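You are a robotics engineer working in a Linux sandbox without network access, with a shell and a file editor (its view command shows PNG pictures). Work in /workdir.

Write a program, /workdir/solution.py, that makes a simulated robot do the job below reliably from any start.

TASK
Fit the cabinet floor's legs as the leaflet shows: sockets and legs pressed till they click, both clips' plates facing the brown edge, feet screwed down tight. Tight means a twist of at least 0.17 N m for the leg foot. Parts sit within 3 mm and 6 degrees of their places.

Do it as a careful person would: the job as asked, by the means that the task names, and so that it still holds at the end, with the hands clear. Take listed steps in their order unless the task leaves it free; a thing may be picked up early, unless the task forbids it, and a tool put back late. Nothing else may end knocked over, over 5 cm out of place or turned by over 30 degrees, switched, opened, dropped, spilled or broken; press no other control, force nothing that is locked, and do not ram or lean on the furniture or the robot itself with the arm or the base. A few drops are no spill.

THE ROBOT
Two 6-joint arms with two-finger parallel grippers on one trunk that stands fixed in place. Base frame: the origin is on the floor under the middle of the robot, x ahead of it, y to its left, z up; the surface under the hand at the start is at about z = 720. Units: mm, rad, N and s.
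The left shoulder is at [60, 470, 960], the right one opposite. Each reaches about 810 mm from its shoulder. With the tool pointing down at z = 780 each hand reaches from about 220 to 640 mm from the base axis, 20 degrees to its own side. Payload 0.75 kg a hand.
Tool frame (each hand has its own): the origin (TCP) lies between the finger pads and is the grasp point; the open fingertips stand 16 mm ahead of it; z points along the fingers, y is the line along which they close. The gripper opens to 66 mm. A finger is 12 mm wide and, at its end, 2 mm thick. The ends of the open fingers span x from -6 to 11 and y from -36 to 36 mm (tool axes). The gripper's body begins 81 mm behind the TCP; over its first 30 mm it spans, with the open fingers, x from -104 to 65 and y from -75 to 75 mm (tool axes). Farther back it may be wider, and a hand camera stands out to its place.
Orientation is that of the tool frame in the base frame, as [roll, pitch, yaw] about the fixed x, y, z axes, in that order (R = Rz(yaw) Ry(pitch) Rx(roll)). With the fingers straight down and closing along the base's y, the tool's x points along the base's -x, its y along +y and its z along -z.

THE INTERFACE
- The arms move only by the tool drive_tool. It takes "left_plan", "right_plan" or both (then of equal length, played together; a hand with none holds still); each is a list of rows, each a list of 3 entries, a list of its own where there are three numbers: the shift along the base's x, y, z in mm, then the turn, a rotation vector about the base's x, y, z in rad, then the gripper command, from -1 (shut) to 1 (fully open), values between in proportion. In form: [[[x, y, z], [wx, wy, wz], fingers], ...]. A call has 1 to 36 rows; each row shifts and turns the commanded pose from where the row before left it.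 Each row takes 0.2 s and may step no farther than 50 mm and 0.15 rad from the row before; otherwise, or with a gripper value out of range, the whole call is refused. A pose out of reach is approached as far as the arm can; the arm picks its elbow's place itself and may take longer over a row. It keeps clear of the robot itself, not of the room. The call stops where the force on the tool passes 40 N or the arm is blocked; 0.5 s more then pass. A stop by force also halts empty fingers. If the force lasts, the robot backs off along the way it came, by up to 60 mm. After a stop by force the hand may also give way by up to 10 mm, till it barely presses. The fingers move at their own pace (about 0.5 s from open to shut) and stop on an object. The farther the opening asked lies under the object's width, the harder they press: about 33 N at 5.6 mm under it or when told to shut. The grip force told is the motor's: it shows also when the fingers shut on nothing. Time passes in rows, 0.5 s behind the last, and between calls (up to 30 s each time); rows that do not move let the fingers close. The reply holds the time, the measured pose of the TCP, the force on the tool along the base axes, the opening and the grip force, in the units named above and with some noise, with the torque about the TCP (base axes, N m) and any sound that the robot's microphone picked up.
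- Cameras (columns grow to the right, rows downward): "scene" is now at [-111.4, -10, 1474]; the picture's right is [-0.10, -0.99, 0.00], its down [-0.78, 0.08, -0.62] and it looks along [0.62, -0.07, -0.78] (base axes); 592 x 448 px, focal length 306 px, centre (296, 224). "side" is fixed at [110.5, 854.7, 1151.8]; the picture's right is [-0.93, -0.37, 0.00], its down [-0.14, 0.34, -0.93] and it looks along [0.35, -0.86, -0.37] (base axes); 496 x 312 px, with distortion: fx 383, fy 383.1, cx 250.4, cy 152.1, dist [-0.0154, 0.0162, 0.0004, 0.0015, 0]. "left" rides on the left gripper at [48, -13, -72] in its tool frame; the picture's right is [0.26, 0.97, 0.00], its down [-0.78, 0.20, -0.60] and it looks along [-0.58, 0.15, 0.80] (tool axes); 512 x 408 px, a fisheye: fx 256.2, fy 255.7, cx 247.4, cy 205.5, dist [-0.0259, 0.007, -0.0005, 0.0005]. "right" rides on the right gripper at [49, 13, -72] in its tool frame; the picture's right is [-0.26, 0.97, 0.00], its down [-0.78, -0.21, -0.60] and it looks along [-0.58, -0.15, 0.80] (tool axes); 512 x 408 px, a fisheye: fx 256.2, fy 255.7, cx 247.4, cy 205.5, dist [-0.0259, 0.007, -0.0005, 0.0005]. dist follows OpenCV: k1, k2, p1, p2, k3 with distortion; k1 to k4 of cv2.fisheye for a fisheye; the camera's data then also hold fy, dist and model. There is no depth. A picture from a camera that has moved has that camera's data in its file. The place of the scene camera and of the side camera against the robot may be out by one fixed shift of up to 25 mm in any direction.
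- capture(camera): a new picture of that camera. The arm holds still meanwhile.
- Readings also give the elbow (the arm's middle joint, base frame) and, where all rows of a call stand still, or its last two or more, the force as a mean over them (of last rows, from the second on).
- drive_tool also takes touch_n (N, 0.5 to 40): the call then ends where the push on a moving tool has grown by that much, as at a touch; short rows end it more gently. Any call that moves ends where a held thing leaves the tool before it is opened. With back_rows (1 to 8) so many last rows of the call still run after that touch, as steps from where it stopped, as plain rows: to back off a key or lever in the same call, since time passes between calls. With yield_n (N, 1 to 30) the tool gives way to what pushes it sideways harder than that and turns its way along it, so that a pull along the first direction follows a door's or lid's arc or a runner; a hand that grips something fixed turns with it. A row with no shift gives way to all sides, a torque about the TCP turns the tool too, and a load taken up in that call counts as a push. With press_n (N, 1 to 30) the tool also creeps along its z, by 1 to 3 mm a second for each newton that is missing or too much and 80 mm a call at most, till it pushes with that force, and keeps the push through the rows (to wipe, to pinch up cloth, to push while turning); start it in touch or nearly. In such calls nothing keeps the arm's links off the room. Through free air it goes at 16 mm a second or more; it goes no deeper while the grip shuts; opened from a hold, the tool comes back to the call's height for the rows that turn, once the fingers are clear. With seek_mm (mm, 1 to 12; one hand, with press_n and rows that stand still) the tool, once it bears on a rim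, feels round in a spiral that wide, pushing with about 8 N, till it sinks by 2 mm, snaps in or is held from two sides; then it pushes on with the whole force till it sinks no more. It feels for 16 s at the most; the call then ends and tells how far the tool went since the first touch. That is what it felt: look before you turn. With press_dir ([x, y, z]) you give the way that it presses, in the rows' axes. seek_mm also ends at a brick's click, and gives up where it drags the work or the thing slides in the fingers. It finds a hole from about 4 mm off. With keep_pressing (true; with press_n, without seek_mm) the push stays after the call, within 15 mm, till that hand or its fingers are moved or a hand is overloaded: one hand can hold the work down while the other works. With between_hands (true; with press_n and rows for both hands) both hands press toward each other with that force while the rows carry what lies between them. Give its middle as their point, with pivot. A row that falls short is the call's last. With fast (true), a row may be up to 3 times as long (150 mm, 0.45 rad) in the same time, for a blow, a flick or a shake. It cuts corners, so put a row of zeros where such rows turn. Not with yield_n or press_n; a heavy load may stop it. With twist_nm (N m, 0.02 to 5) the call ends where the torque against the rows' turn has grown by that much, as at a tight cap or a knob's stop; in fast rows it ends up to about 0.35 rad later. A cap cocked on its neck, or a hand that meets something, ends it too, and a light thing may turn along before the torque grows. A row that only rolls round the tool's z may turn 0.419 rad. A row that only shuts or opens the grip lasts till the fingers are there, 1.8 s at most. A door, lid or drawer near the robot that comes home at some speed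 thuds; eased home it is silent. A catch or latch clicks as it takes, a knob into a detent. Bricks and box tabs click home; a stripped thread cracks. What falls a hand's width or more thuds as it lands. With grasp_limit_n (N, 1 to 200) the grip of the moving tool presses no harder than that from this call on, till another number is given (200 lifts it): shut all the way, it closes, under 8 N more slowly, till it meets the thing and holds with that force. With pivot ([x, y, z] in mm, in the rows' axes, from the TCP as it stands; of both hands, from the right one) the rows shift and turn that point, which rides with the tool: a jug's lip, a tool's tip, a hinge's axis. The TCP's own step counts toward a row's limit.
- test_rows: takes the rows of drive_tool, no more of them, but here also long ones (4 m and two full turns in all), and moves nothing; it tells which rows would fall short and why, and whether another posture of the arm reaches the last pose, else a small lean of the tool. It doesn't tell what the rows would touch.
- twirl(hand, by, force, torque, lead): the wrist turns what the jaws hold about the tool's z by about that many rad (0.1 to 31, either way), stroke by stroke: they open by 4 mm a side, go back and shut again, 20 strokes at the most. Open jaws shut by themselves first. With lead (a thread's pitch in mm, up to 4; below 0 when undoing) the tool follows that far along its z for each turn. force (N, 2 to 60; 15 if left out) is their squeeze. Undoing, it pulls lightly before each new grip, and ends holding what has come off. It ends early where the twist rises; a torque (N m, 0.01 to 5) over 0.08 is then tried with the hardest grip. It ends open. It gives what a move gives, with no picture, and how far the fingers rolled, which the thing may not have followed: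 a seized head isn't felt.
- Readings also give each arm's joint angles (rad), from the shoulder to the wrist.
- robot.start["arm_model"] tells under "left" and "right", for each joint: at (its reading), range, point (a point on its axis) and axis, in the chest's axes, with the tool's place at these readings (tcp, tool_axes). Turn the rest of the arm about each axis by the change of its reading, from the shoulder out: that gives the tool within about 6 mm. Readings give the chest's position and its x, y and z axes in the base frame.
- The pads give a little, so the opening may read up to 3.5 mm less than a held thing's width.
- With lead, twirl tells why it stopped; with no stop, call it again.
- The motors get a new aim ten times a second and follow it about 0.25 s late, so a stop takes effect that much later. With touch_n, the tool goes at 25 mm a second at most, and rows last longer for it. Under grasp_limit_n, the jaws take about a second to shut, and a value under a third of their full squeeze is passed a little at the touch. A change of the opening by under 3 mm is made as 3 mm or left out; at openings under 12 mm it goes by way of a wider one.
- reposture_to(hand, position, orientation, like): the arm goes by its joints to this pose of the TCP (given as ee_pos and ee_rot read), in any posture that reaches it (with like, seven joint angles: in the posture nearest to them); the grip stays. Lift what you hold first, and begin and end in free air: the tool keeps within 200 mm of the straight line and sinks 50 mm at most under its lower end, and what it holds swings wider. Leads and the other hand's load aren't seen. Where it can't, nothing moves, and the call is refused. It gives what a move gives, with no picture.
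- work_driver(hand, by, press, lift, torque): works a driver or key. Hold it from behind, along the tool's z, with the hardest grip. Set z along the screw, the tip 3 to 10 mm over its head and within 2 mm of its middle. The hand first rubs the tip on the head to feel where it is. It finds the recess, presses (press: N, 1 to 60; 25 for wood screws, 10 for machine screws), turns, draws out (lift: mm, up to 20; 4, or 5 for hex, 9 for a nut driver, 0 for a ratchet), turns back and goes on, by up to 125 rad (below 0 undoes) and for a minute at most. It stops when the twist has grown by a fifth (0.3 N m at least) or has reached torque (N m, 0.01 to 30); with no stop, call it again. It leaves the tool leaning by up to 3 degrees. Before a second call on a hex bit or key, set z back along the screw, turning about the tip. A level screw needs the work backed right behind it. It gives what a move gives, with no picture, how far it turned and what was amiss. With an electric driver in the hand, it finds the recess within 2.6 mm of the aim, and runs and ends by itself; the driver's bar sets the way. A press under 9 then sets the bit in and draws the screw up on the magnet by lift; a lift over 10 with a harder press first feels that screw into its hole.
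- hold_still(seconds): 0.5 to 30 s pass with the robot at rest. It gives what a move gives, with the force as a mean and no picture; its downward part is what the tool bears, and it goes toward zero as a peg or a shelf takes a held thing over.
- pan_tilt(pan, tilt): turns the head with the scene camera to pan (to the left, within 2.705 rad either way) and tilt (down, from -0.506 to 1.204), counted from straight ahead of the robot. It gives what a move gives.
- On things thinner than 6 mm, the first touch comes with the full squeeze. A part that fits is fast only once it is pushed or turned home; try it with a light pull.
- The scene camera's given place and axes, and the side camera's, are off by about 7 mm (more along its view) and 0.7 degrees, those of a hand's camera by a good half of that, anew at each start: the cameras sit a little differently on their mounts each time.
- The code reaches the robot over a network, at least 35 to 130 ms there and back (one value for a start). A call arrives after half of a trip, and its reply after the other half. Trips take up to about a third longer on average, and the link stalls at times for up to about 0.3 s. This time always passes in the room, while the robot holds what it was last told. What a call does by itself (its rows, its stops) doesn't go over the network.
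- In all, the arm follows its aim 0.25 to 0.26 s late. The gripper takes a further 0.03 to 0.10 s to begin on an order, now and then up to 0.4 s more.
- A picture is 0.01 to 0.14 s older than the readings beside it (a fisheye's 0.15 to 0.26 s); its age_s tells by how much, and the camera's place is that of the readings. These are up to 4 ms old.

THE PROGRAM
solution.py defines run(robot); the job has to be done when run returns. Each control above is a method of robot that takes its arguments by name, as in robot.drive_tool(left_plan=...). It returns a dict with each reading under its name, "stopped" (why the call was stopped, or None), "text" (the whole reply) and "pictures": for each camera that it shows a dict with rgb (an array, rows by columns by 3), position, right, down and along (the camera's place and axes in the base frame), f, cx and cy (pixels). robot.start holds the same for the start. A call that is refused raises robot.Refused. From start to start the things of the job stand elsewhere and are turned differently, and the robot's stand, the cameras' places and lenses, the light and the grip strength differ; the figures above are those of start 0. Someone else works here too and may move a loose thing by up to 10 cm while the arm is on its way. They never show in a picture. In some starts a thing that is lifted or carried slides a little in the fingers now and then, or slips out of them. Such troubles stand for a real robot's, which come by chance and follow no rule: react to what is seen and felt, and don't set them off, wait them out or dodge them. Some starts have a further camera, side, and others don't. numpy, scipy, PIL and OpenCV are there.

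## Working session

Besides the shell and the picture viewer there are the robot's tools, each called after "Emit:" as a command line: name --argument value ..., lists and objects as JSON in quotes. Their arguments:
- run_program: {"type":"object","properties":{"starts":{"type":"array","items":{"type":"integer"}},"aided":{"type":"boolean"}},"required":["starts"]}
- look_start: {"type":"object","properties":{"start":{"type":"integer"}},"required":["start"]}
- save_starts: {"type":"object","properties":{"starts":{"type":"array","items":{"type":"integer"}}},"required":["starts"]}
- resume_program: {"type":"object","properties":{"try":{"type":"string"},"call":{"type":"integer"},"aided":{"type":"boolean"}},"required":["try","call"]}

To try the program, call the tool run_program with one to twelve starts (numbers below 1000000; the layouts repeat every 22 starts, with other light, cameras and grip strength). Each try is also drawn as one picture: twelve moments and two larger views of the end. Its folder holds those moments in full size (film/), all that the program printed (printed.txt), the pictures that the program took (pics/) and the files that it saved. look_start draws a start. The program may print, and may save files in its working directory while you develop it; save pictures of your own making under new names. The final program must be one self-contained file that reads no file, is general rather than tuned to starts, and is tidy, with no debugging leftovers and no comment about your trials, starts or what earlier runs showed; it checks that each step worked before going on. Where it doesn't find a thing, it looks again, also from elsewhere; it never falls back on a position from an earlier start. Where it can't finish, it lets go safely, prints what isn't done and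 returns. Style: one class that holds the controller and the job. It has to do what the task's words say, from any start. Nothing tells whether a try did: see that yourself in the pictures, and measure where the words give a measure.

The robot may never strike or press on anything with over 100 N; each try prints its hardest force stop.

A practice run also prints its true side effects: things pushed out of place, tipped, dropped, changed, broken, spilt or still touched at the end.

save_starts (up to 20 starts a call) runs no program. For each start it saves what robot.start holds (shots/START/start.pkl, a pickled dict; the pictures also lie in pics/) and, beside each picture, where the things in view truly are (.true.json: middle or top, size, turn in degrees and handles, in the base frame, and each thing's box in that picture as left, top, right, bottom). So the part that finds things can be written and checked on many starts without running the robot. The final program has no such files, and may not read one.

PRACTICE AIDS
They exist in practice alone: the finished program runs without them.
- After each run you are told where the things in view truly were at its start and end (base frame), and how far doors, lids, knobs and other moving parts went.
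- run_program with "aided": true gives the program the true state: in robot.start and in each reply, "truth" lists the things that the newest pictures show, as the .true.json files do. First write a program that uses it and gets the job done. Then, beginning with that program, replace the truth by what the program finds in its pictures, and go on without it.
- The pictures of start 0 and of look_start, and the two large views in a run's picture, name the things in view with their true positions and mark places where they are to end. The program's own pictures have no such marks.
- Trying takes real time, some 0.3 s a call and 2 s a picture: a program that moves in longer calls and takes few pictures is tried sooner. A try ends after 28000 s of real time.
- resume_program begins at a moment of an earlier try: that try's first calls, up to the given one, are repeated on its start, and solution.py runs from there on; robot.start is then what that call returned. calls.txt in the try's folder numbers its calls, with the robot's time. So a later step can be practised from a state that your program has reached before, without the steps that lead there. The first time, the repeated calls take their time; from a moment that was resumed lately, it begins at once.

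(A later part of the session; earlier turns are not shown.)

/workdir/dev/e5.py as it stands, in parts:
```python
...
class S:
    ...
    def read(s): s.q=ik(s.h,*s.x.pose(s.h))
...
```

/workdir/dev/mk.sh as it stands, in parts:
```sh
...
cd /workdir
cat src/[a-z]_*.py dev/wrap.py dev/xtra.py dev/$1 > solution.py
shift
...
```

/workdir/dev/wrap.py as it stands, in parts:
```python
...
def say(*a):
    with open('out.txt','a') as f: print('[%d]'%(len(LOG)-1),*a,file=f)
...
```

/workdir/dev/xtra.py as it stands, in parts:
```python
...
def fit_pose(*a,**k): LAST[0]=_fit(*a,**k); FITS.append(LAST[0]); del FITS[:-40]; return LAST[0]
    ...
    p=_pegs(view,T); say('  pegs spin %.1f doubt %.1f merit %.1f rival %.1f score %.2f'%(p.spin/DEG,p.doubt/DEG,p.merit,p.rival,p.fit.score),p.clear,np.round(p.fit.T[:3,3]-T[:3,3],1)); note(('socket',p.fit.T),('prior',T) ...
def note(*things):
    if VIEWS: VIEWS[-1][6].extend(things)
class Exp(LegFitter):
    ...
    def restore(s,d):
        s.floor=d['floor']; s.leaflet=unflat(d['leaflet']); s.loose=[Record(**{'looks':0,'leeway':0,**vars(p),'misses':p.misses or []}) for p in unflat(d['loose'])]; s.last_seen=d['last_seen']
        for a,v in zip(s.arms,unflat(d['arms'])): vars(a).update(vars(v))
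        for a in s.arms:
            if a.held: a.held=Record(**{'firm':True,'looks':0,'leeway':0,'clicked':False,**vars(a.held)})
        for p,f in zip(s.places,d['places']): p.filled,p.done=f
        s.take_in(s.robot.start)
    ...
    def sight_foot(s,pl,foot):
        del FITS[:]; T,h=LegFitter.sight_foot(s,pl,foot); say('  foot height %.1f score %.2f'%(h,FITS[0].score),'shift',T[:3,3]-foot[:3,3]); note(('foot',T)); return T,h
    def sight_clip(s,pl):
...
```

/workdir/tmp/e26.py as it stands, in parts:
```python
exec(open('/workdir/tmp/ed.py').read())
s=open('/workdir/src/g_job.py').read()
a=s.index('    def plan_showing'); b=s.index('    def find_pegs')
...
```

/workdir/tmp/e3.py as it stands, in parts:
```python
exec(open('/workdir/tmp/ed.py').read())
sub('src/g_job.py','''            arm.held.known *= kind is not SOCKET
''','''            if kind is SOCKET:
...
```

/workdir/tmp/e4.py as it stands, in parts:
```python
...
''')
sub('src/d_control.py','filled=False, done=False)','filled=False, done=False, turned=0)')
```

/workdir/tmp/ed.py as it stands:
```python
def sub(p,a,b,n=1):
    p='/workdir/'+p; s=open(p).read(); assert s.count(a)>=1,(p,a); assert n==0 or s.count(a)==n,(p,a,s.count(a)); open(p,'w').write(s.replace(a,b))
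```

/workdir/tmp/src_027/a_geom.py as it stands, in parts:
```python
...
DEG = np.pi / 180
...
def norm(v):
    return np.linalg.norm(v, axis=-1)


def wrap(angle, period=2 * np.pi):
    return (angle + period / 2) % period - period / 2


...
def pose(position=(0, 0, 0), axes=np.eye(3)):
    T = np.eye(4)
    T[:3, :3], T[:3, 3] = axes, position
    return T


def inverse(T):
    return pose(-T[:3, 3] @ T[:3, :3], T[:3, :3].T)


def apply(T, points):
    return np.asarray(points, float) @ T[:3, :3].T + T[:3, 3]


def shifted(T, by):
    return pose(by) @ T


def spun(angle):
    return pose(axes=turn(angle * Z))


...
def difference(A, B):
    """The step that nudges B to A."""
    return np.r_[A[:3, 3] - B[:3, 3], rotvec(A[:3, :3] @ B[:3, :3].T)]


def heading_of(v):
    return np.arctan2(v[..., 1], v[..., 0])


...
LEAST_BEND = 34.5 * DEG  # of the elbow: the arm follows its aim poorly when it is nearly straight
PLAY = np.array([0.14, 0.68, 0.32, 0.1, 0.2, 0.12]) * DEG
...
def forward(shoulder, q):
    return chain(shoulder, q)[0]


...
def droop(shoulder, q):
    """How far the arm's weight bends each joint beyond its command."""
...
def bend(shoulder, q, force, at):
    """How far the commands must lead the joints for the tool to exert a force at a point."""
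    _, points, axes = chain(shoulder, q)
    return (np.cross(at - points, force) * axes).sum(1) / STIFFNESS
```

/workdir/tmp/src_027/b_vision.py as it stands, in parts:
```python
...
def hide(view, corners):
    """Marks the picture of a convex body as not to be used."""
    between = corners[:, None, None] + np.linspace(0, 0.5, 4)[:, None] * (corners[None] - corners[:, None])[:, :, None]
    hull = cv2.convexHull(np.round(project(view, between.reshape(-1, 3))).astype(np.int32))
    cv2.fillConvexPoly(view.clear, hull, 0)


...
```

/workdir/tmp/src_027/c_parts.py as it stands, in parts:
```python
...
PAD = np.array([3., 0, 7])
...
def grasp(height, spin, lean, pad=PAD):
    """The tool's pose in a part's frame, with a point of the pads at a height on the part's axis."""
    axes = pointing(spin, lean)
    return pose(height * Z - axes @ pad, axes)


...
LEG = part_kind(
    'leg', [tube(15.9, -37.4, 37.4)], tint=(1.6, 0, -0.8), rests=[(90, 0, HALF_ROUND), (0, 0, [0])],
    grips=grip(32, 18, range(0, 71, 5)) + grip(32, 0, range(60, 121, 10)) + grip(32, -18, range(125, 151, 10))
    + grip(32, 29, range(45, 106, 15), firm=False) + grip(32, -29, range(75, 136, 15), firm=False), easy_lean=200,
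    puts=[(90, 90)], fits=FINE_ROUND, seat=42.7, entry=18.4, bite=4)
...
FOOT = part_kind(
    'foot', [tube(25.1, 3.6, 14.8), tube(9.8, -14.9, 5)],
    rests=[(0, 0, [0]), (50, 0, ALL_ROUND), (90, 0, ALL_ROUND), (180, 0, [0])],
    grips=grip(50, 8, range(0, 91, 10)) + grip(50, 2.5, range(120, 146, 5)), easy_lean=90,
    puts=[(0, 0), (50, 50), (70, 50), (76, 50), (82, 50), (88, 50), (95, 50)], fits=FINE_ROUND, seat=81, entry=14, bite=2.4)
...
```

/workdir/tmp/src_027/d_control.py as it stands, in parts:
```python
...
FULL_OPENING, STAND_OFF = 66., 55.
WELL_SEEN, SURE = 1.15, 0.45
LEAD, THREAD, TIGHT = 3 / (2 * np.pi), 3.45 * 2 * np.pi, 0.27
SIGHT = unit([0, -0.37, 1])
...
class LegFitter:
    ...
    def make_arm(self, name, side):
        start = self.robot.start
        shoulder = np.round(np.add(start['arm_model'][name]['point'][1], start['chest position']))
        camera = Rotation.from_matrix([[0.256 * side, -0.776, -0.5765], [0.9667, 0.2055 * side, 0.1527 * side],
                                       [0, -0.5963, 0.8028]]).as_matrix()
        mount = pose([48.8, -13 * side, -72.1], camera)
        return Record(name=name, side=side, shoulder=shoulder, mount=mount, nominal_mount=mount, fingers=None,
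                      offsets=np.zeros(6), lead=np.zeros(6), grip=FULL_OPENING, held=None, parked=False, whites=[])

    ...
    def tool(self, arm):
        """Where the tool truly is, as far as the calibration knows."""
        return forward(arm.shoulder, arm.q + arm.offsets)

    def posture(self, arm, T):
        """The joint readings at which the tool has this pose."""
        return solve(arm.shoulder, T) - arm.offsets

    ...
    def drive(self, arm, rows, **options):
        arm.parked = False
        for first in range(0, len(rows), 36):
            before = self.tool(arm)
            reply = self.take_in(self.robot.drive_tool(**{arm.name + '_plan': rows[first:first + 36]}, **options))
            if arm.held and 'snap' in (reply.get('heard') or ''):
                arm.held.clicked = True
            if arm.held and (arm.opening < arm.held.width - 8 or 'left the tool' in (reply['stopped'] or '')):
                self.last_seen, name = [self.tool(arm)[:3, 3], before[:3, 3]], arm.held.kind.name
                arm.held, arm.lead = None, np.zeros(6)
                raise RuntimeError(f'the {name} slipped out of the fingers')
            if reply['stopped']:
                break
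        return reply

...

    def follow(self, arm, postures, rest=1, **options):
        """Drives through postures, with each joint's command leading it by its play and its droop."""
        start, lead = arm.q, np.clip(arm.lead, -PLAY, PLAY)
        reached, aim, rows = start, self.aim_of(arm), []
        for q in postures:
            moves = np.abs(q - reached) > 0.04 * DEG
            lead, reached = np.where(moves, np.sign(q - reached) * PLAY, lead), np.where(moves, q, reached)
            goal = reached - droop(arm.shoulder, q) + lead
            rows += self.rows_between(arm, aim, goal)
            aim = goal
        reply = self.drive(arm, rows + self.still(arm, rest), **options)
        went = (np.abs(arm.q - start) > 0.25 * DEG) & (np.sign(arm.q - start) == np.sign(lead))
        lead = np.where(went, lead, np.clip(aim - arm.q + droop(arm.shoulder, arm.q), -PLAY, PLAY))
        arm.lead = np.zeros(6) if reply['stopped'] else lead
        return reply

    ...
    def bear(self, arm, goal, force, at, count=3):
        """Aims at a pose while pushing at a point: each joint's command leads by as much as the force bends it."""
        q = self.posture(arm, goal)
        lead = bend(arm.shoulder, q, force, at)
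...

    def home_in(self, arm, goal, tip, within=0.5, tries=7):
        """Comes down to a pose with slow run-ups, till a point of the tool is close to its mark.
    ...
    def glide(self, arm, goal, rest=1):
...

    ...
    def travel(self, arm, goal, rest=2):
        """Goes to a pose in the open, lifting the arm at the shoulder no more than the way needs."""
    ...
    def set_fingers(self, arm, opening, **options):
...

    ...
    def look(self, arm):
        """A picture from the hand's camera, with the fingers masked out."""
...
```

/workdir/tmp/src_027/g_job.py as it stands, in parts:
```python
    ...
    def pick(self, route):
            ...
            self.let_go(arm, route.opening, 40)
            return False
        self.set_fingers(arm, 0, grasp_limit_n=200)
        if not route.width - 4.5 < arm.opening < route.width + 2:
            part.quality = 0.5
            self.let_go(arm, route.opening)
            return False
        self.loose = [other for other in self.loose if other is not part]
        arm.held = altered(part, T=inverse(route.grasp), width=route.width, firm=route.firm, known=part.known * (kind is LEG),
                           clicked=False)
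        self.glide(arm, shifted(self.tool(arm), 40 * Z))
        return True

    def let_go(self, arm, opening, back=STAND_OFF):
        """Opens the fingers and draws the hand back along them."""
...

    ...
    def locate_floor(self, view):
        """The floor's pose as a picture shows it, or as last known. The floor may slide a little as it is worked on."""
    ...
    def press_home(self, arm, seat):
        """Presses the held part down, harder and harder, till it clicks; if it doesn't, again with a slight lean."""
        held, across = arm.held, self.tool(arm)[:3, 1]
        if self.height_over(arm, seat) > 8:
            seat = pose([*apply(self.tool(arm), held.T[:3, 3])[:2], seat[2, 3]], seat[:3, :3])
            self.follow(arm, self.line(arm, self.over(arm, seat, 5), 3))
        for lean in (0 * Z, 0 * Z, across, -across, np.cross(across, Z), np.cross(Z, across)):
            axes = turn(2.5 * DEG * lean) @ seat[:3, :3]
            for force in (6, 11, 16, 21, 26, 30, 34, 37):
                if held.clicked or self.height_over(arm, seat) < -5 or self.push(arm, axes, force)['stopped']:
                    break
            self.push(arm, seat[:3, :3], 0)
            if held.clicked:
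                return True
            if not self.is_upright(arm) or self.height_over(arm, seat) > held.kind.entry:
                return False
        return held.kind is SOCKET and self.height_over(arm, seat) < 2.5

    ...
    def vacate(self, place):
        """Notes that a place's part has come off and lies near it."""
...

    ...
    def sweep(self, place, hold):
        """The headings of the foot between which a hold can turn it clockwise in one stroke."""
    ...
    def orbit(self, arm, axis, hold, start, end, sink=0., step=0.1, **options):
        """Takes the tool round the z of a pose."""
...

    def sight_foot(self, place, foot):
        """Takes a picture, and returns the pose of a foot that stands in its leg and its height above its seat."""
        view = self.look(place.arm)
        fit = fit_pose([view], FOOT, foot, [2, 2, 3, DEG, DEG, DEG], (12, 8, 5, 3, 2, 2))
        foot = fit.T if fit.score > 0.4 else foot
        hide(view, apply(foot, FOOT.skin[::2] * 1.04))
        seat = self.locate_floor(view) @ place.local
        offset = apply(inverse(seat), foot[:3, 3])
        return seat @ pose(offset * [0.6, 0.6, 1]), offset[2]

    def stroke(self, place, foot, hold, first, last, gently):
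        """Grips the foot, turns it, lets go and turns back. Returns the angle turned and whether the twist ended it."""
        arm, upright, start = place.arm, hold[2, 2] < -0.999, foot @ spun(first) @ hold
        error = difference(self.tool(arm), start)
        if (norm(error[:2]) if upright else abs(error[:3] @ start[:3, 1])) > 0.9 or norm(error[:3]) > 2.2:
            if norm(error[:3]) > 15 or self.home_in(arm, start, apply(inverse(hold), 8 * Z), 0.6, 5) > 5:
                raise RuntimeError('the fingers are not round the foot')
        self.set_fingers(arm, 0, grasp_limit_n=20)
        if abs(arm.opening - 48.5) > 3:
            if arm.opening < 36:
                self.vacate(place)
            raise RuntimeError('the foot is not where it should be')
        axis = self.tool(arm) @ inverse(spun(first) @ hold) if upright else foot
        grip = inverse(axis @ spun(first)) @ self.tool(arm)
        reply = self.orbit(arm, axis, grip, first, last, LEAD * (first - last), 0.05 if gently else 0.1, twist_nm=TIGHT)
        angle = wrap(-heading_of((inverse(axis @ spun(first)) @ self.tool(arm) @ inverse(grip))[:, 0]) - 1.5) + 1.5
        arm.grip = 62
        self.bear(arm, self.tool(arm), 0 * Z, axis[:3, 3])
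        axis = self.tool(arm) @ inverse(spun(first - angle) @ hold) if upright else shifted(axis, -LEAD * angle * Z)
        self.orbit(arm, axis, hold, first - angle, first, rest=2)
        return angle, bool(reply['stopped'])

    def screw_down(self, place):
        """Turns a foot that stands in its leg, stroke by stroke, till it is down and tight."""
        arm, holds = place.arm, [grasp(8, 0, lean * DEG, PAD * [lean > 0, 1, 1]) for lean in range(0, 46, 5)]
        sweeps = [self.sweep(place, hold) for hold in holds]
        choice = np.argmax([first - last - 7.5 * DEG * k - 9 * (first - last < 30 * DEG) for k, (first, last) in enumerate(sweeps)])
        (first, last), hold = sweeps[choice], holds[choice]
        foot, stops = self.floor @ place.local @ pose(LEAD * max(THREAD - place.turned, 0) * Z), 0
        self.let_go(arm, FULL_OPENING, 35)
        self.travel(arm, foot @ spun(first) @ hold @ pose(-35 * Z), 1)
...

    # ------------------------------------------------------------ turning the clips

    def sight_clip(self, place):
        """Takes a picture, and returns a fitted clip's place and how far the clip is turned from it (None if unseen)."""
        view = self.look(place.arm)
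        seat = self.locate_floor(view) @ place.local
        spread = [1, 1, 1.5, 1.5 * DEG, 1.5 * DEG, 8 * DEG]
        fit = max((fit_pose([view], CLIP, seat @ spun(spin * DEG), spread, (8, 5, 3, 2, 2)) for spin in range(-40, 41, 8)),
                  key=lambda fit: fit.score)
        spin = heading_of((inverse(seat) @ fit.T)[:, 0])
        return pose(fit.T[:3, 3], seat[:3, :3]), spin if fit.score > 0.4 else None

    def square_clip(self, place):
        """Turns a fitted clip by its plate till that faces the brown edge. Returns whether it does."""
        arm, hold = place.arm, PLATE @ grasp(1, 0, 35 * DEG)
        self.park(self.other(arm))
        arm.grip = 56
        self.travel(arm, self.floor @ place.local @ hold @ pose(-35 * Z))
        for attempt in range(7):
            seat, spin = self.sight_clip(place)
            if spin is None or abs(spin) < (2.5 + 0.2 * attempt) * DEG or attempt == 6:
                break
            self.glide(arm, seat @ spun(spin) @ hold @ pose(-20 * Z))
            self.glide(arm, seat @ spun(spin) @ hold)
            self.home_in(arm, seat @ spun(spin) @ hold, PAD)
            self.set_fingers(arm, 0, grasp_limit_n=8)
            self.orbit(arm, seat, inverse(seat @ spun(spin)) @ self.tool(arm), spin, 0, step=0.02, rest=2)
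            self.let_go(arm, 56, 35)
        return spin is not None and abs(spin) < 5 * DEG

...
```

```bash
cd /workdir; cat > tmp/e1.py <<'E'
exec(open('/workdir/tmp/ed.py').read())
sub('src/d_control.py',"""            if arm.held and 'snap' in (reply.get('heard') or ''):
                arm.held.clicked = True
""","""            heard = reply.get('heard') or ''
            arm.clicked = 'snap' in heard or arm.clicked and 'pop' not in heard
""")
sub('src/d_control.py',"held=None, parked=False, whites=[])","held=None, clicked=False,\n                      parked=False, whites=[])")
sub('src/d_control.py','''    def follow(self, arm, postures, rest=1, **options):
        """Drives through postures, with each joint's command leading it by its play and its droop."""''',
'''    def follow(self, arm, postures, rest=1, push=0, **options):
        """Drives through postures, with each joint's command leading it by its play, its droop and a downward push."""''')
sub('src/d_control.py','''            goal = reached - droop(arm.shoulder, q) + lead
''','''            load = bend(arm.shoulder, q, -push * Z, forward(arm.shoulder, q)[:3, 3])
            goal = reached - droop(arm.shoulder, q) + lead + load
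''')
sub('src/d_control.py','''        lead = np.where(went, lead, np.clip(aim - arm.q + droop(arm.shoulder, arm.q), -PLAY, PLAY))
''','''        lead = load + np.where(went, lead, np.clip(aim - load - arm.q + droop(arm.shoulder, arm.q), -PLAY, PLAY))
''')
sub('src/g_job.py','''firm=route.firm, known=part.known * (kind is LEG),
                           clicked=False)
''','''firm=route.firm, known=part.known * (kind is LEG))
        arm.clicked = False
''')
sub('src/g_job.py',"if held.clicked or self","if arm.clicked or self")
sub('src/g_job.py',"            if held.clicked:","            if arm.clicked:")
s=open('/workdir/src/g_job.py').read()
a=s.index('    def sight_foot('); b=s.index('    # ------------------------------------------------------------ turning the clips')
s=s[:a]+'''    def sight_foot(self, place, foot):
        """Takes a picture, and returns the seat of a foot that stands in its leg and how far the foot is off it."""
        view = self.look(place.arm)
        fit = fit_pose([view], FOOT, foot, [2, 2, 3, DEG, DEG, DEG], (12, 8, 5, 3, 2, 2))
        foot = fit.T if fit.score > 0.4 else foot
        hide(view, apply(foot, FOOT.skin[::2] * 1.04))
        seat = self.locate_floor(view) @ place.local
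        return seat, apply(inverse(seat), foot[:3, 3])

    def grip_foot(self, place, start, hold, force):
        """Closes the fingers on a foot that stands in its leg. Returns the pose at which they closed."""
        arm, upright = place.arm, hold[2, 2] < -0.999
        error = difference(self.tool(arm), start)[:3]
        across = abs(error @ start[:3, 1])
        if (norm(error[:2]) if upright else across) > 0.9 or norm(error) > 2.2:
            if across > 8 or norm(error) > 25 or self.home_in(arm, start, apply(inverse(hold), 8 * Z), 0.6, 5) > 5:
                raise RuntimeError('the fingers are not round the foot')
        start = self.tool(arm) if upright else start
        self.set_fingers(arm, 0, grasp_limit_n=force)
        if abs(arm.opening - 48.5) > 3:
            if arm.opening < 36:
                self.vacate(place)
            raise RuntimeError('the foot is not where it should be')
        return start

    def release_foot(self, arm):
        """Takes the push off a foot, and then the fingers."""
        self.bear(arm, self.tool(arm), 0 * Z, self.tool(arm)[:3, 3])
        self.set_fingers(arm, 62)

    def stroke(self, place, foot, hold, first, last, gently):
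        """Grips the foot, turns it, lets go and turns back. Returns the angle turned and whether the twist ended it.

        The hand bears down as it turns, so that a sideways pull can't lever the socket off the floor.
        """
        arm, start = place.arm, spun(first) @ hold
        axis = self.grip_foot(place, foot @ start, hold, 25) @ inverse(start)
        self.bear(arm, self.tool(arm), -STEADYING * Z, axis[:3, 3])
        grip = inverse(axis @ spun(first)) @ self.tool(arm)
        reply = self.orbit(arm, axis, grip, first, last, LEAD * (first - last), 0.05 if gently else 0.1,
                           push=STEADYING, twist_nm=TIGHT)
        angle = wrap(-heading_of((inverse(axis @ spun(first)) @ self.tool(arm) @ inverse(grip))[:, 0]) - 1.5) + 1.5
        self.release_foot(arm)
        self.orbit(arm, shifted(axis, -LEAD * angle * Z), hold, first - angle, first, rest=2)
        return angle, bool(reply['stopped'])

    def press_down(self, place, foot, seat, hold):
        """Presses on a tight foot, to set its socket flat on the floor again if the turning has rocked it."""
        arm = place.arm
        for _ in range(3):
            self.grip_foot(place, foot @ hold, hold, 200)
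            goal = shifted(self.tool(arm), (seat - foot)[:3, 3] * [1, 1, 0])
            for force in (14, 22, 28, 33, 37):
                if self.bear(arm, goal, -force * Z, seat[:3, 3])['stopped'] or force > 25 and arm.clicked:
                    break
            self.release_foot(arm)
            seat, offset = self.sight_foot(place, foot)
            if norm(offset[:2]) < 2.2 and arm.clicked:
                break
            foot = seat @ pose(offset)
        return norm(offset) < 4.5

    def screw_down(self, place):
        """Turns a foot that stands in its leg, stroke by stroke, till it is down and tight."""
        arm, holds = place.arm, [grasp(8, 0, lean * DEG, PAD * [lean > 0, 1, 1]) for lean in range(0, 46, 5)]
        sweeps = [self.sweep(place, hold) for hold in holds]
        choice = np.argmax([first - last - 7.5 * DEG * k - 9 * (first - last < 30 * DEG) for k, (first, last) in enumerate(sweeps)])
        (first, last), hold = sweeps[choice], holds[choice]
        foot, stops = self.floor @ place.local @ pose(LEAD * max(THREAD - place.turned, 0) * Z), 0
        self.let_go(arm, FULL_OPENING, 35)
        self.travel(arm, foot @ spun(first) @ hold @ pose(-35 * Z), 1)
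        self.glide(arm, foot @ spun(first) @ hold, 2)
        arm.clicked = True
        for _ in range(int(2 * THREAD / max(first - last, 0.5))):
            seat, offset = self.sight_foot(place, foot)
            foot = seat @ pose(offset * [0.6, 0.6, 1])
            if stops >= (2 if place.turned > 0.96 * THREAD else 4):
                place.done = offset[2] < 3.5 and self.press_down(place, foot, seat, spun(first) @ hold)
                break
            if min(self.posture(arm, foot @ spun(end) @ hold)[2] for end in (first, last)) < LEAST_BEND:
                break
            angle, stopped = self.stroke(place, foot, hold, first, last, place.turned + first - last > 0.9 * THREAD)
            stops = 0 if not stopped else stops + 1 if angle < 25 * DEG else 1
            foot, place.turned = shifted(foot, -LEAD * angle * Z), place.turned + angle
        self.let_go(arm, FULL_OPENING, 45)

'''+s[b:]
open('/workdir/src/g_job.py','w').write(s)
sub('src/d_control.py',"LEAD, THREAD, TIGHT = 3 / (2 * np.pi), 3.45 * 2 * np.pi, 0.27","LEAD, THREAD, TIGHT, STEADYING = 3 / (2 * np.pi), 3.45 * 2 * np.pi, 0.27, 13")
sub('src/g_job.py','''        spread = [1, 1, 1.5, 1.5 * DEG, 1.5 * DEG, 8 * DEG]''','''        spread = [1.5, 1.5, 1.5, 1.5 * DEG, 1.5 * DEG, 8 * DEG]''')
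sub('src/g_job.py','''            if spin is None or abs(spin) < (2.5 + 0.2 * attempt) * DEG or attempt == 6:
                break
''','''            if attempt == 6 or spin is not None and abs(spin) < (1.8 + 0.25 * attempt) * DEG:
                break
            if spin is None:
                self.travel(arm, self.floor @ place.local @ spun((-1) ** attempt * 15 * DEG) @ hold @ pose(-(45 + 5 * attempt) * Z))
                continue
''')
sub('dev/xtra.py',"""T,h=LegFitter.sight_foot(s,pl,foot); say('  foot height %.1f score %.2f'%(h,FITS[0].score),'shift',T[:3,3]-foot[:3,3]); note(('foot',T)); return T,h""",
"""T,h=LegFitter.sight_foot(s,pl,foot); say('  foot height %.1f score %.2f'%(h[2],FITS[0].score),'off',T[:3,:3]@h,'true',true_off(s,T)); note(('foot',T@pose(h))); return T,h
    def press_down(s,*a): say('  press_down'); return LegFitter.press_down(s,*a)""")
sub('dev/xtra.py',"def note(*things):","""def true_off(s,T):
    t={t['name']:t for t in s.robot.truth if norm(t['centre'][:2]-T[:2,3])<30}
    return (np.subtract(t['leg foot']['centre'],t['leg socket']['centre'])[:2],t['leg socket']['tilt']) if 'leg foot' in t and 'leg socket' in t else None
def note(*things):""")
sub('dev/xtra.py',"'clicked':False,","")
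E
python3 tmp/e1.py; dev/mk.sh full.py; cat dev/mock.py | head -50
```

```text
# kinematic mock: python3 dev/mock.py run state 'code'
import sys,os,pickle
src=open('/workdir/solution.py').read(); os.makedirs('/workdir/tmp/mock',exist_ok=True); os.chdir('/workdir/tmp/mock'); open('out.txt','w').close()
exec(compile(src,'solution.py','exec'))
run_,n=sys.argv[1],int(sys.argv[2])
L=pickle.load(open(f'/workdir/runs/{run_}/log.pkl','rb'))
STATES=[pickle.load(open(f'/workdir/runs/{run_}/state{n}.pkl','rb'))]
class Mock:
    class Refused(Exception): pass
    def __init__(s):
        last=[o for _,_,o in L[:n+1] if 'left_ee_pos' in o][-1]; s.start={**L[0][2],**last,'pictures':{}}; s.state=dict(s.start); s.pic={c:p for _,_,o in L for c,p in (o.get('pictures') or {}).items()}; s.C={}; s.q={}; s.sh={}; s.turned=0; s.width=48.4
        for h in('left','right'):
            s.sh[h]=np.round(np.add(s.start['arm_model'][h]['point'][1],s.start['chest position']))
            q=s.q[h]=solve(s.sh[h],pose(last[h+'_ee_pos'],Rotation.from_euler('xyz',last[h+'_ee_rot']).as_matrix())); s.C[h]=forward(s.sh[h],q-droop(s.sh[h],q))
    def drive_tool(s,twist_nm=None,grasp_limit_n=None,press_n=None,seek_mm=None,press_dir=None,**plans):
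        stop=None
        for k,rows in plans.items():
            h=k[:-5]; assert 1<=len(rows)<=36
            for d,w,g in rows:
                assert norm(d)<=50 and norm(w)<=.15 and -1<=g<=1
                if twist_nm:
                    if s.turned>22.2: stop='torque grew'; s.C[h]=forward(s.sh[h],s.q[h]-droop(s.sh[h],s.q[h])); break
                    s.turned-=w[2]
                s.C[h]=nudged(s.C[h],np.r_[d,w]); c=solve(s.sh[h],s.C[h]); c=c+droop(s.sh[h],s.q[h]); s.q[h]=np.clip(s.q[h],c-PLAY,c+PLAY)
                s.state[h+'_opening']=(g+1)*33 if g>-1 else s.width
            T=forward(s.sh[h],s.q[h]); s.state[h+'_ee_pos']=T[:3,3].tolist(); s.state[h+'_ee_rot']=Rotation.from_matrix(T[:3,:3]).as_euler('xyz').tolist()
        return {**s.state,'stopped':stop,'heard':'snap'}
    def capture(s,camera): return {**s.state,'pictures':{camera:{**s.pic[camera],'rgb':np.full((408,512,3),90,np.uint8)}}}
M=Mock(); r=Proxy(M); J=Exp(r); J.set_up(); P=J.places
exec(open(sys.argv[3]).read() if sys.argv[3].endswith(".py") else sys.argv[3]); print(open('out.txt').read())
```

```bash
cd /workdir; python3 dev/mock.py 027_start57 709 'pl=[p for p in P if not p.done][0]; J.screw_down(pl); print(pl.done); J.square_clip([p for p in P if p.kind is CLIP][0])' 2>&1 | cut -c1-180 | tail -50
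```

```text
Traceback (most recent call last):
  File "/workdir/dev/mock.py", line 30, in <module>
    exec(open(sys.argv[3]).read() if sys.argv[3].endswith(".py") else sys.argv[3]); print(open('out.txt').read())
    ~~~~^^^^^^^^^^^^^^^^^^^^^^^^^^^^^^^^^^^^^^^^^^^^^^^^^^^^^^^^^^^^^^^^^^^^^^^^^^
  File "<string>", line 1, in <module>
  File "solution.py", line 1768, in screw_down
  File "solution.py", line 1723, in stroke
  File "solution.py", line 1703, in grip_foot
RuntimeError: the fingers are not round the foot
```

```bash
cd /workdir; cat tmp/mock/out.txt | cut -c1-180
```

```text
[5]   floor 0.00 151 [ 0. -0.  0.] [0. 0. 0.] 
[5]   foot height 10.4 score 0.00 off [ 0.    0.   10.35] true (array([0., 0.]), 0)
[8]   stroke 180 of 180 lean 2 [ -5.66   4.06 -11.35] tilt 1.8 F [-3.1  0.5  4.3] Mz 0.09 op 48.4 
[12]   floor 0.00 152 [ 0. -0.  0.] [0. 0. 0.] 
[12]   foot height 8.9 score 0.00 off [0.   0.   8.85] true (array([0., 0.]), 0)
```

```bash
cd /workdir; python3 - <<'E'
exec(open('/workdir/tmp/ed.py').read())
sub('src/d_control.py','''        lead = load + np.where(went, lead, np.clip(aim - load - arm.q + droop(arm.shoulder, arm.q), -PLAY, PLAY))
        arm.lead = np.zeros(6) if reply['stopped'] else lead
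''','''        behind = aim - arm.q + droop(arm.shoulder, arm.q)
        lead = behind if push else np.where(went, lead, np.clip(behind, -PLAY, PLAY))
        arm.lead = np.zeros(6) if reply['stopped'] else lead
''')
sub('src/d_control.py','''            load = bend(arm.shoulder, q, -push * Z, forward(arm.shoulder, q)[:3, 3])
            goal = reached - droop(arm.shoulder, q) + lead + load
''','''            goal = reached - droop(arm.shoulder, q) + lead
            goal += bend(arm.shoulder, q, -push * Z, forward(arm.shoulder, q)[:3, 3])
''')
E
dev/mk.sh full.py; python3 dev/mock.py 027_start57 709 'import __main__; __main__.STIFFNESS*=100; pl=[p for p in P if not p.done][0]; J.screw_down(pl); print(pl.done); J.square_clip([p for p in P if p.kind is CLIP][0])' 2>&1 | cut -c1-180 | tail -50
```

```text
True
[5]   floor 0.00 151 [ 0. -0.  0.] [0. 0. 0.] 
[5]   foot height 10.4 score 0.00 off [ 0.    0.   10.35] true (array([0., 0.]), 0)
[8]   stroke 180 of 180 lean 0 [ 0.   -0.   -1.38] tilt 0.0 F [-3.1  0.5  4.3] Mz 0.09 op 48.4 
[12]   floor 0.00 143 [0. 0. 0.] [0. 0. 0.] 
[12]   foot height 8.8 score 0.00 off [0.   0.   8.85] true (array([0., 0.]), 0)
[15]   stroke 180 of 180 lean 0 [ 0.   -0.   -1.38] tilt 0.0 F [-3.1  0.5  4.3] Mz 0.09 op 48.4 
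[19]   floor 0.00 143 [0. 0. 0.] [0. 0. 0.] 
[19]   foot height 7.3 score 0.00 off [0.   0.   7.35] true (array([0., 0.]), 0)
[22]   stroke 180 of 180 lean 0 [ 0.   -0.   -1.37] tilt 0.0 F [-3.1  0.5  4.3] Mz 0.09 op 48.4 
[26]   floor 0.00 168 [ 0. -0.  0.] [0. 0. 0.] 
[26]   foot height 5.8 score 0.00 off [0.   0.   5.85] true (array([0., 0.]), 0)
[29]   stroke 180 of 180 lean 0 [-0.06  0.04 -1.56] tilt 0.0 F [-3.1  0.5  4.3] Mz 0.09 op 48.4 
[33]   floor 0.00 168 [0. 0. 0.] [0. 0. 0.] 
[33]   foot height 4.3 score 0.00 off [0.   0.   4.35] true (array([0., 0.]), 0)
[36]   stroke 180 of 180 lean 0 [-0.07  0.05 -1.57] tilt 0.0 F [-3.1  0.5  4.3] Mz 0.09 op 48.4 
[40]   floor 0.00 163 [ 0. -0.  0.] [0. 0. 0.] 
[40]   foot height 2.8 score 0.00 off [0.   0.   2.85] true (array([0., 0.]), 0)
[43]   stroke 180 of 180 lean 0 [-0.07  0.05 -1.57] tilt 0.0 F [-3.1  0.5  4.3] Mz 0.09 op 48.4 
[47]   floor 0.00 163 [ 0. -0.  0.] [0. 0. 0.] 
[47]   foot height 1.3 score 0.00 off [0.   0.   1.35] true (array([0., 0.]), 0)
[51]   stroke 180 of 180 lean 0 [-0.04  0.03 -1.29] tilt 0.0 F [-3.1  0.5  4.3] Mz 0.09 op 48.4 
[55]   floor 0.00 161 [ 0. -0.  0.] [0. 0. 0.] 
[55]   foot height -0.2 score 0.00 off [ 0.    0.   -0.15] true (array([0., 0.]), 0)
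[58]   stroke 11 of 180 lean 0 [-0.  0.  0.] tilt 0.0 F [-3.1  0.5  4.3] Mz 0.09 op 48.4 STOP
[62]   floor 0.00 161 [0. 0. 0.] [0. 0. 0.] 
[62]   foot height -0.2 score 0.00 off [ 0.    0.   -0.25] true (array([0., 0.]), 0)
[65]   stroke 0 of 180 lean 0 [-0. -0.  0.] tilt 0.0 F [-3.1  0.5  4.3] Mz 0.09 op 48.4 STOP
[69]   floor 0.00 161 [0. 0. 0.] [0. 0. 0.] 
[69]   foot height -0.2 score 0.00 off [ 0.    0.   -0.25] true (array([0., 0.]), 0)
[69]   press_down
[76]   floor 0.00 161 [0. 0. 0.] [0. 0. 0.] 
[76]   foot height -0.2 score 0.00 off [ 0.    0.   -0.25] true (array([0., 0.]), 0)
[78] == square 1 real 9
[81]   floor 0.00 378 [0. 0. 0.] [0. 0. 0.] 
[81]   clip None [392.37 -46.98 781.51] [([388.0, -51.0, 782.0], -86.0), ([455.0, 91.0, 741.0], -89.0)]
[83]   floor 0.00 487 [0. 0. 0.] [0. 0. 0.] 
[83]   clip None [392.37 -46.98 781.51] [([388.0, -51.0, 782.0], -86.0), ([455.0, 91.0, 741.0], -89.0)]
[85]   floor 0.00 411 [0. 0. 0.] [0. 0. 0.] 
[85]   clip None [392.37 -46.98 781.51] [([388.0, -51.0, 782.0], -86.0), ([455.0, 91.0, 741.0], -89.0)]
[87]   floor 0.00 462 [0. 0. 0.] [0. 0. 0.] 
[87]   clip None [392.37 -46.98 781.51] [([388.0, -51.0, 782.0], -86.0), ([455.0, 91.0, 741.0], -89.0)]
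[89]   floor 0.00 385 [0. 0. 0.] [0. 0. 0.] 
[89]   clip None [392.37 -46.98 781.51] [([388.0, -51.0, 782.0], -86.0), ([455.0, 91.0, 741.0], -89.0)]
[91]   floor 0.00 492 [0. 0. 0.] [0. 0. 0.] 
[91]   clip None [392.37 -46.98 781.51] [([388.0, -51.0, 782.0], -86.0), ([455.0, 91.0, 741.0], -89.0)]
[93]   floor 0.00 358 [0. 0. 0.] [0. 0. 0.] 
[93]   clip None [392.37 -46.98 781.51] [([388.0, -51.0, 782.0], -86.0), ([455.0, 91.0, 741.0], -89.0)]
```

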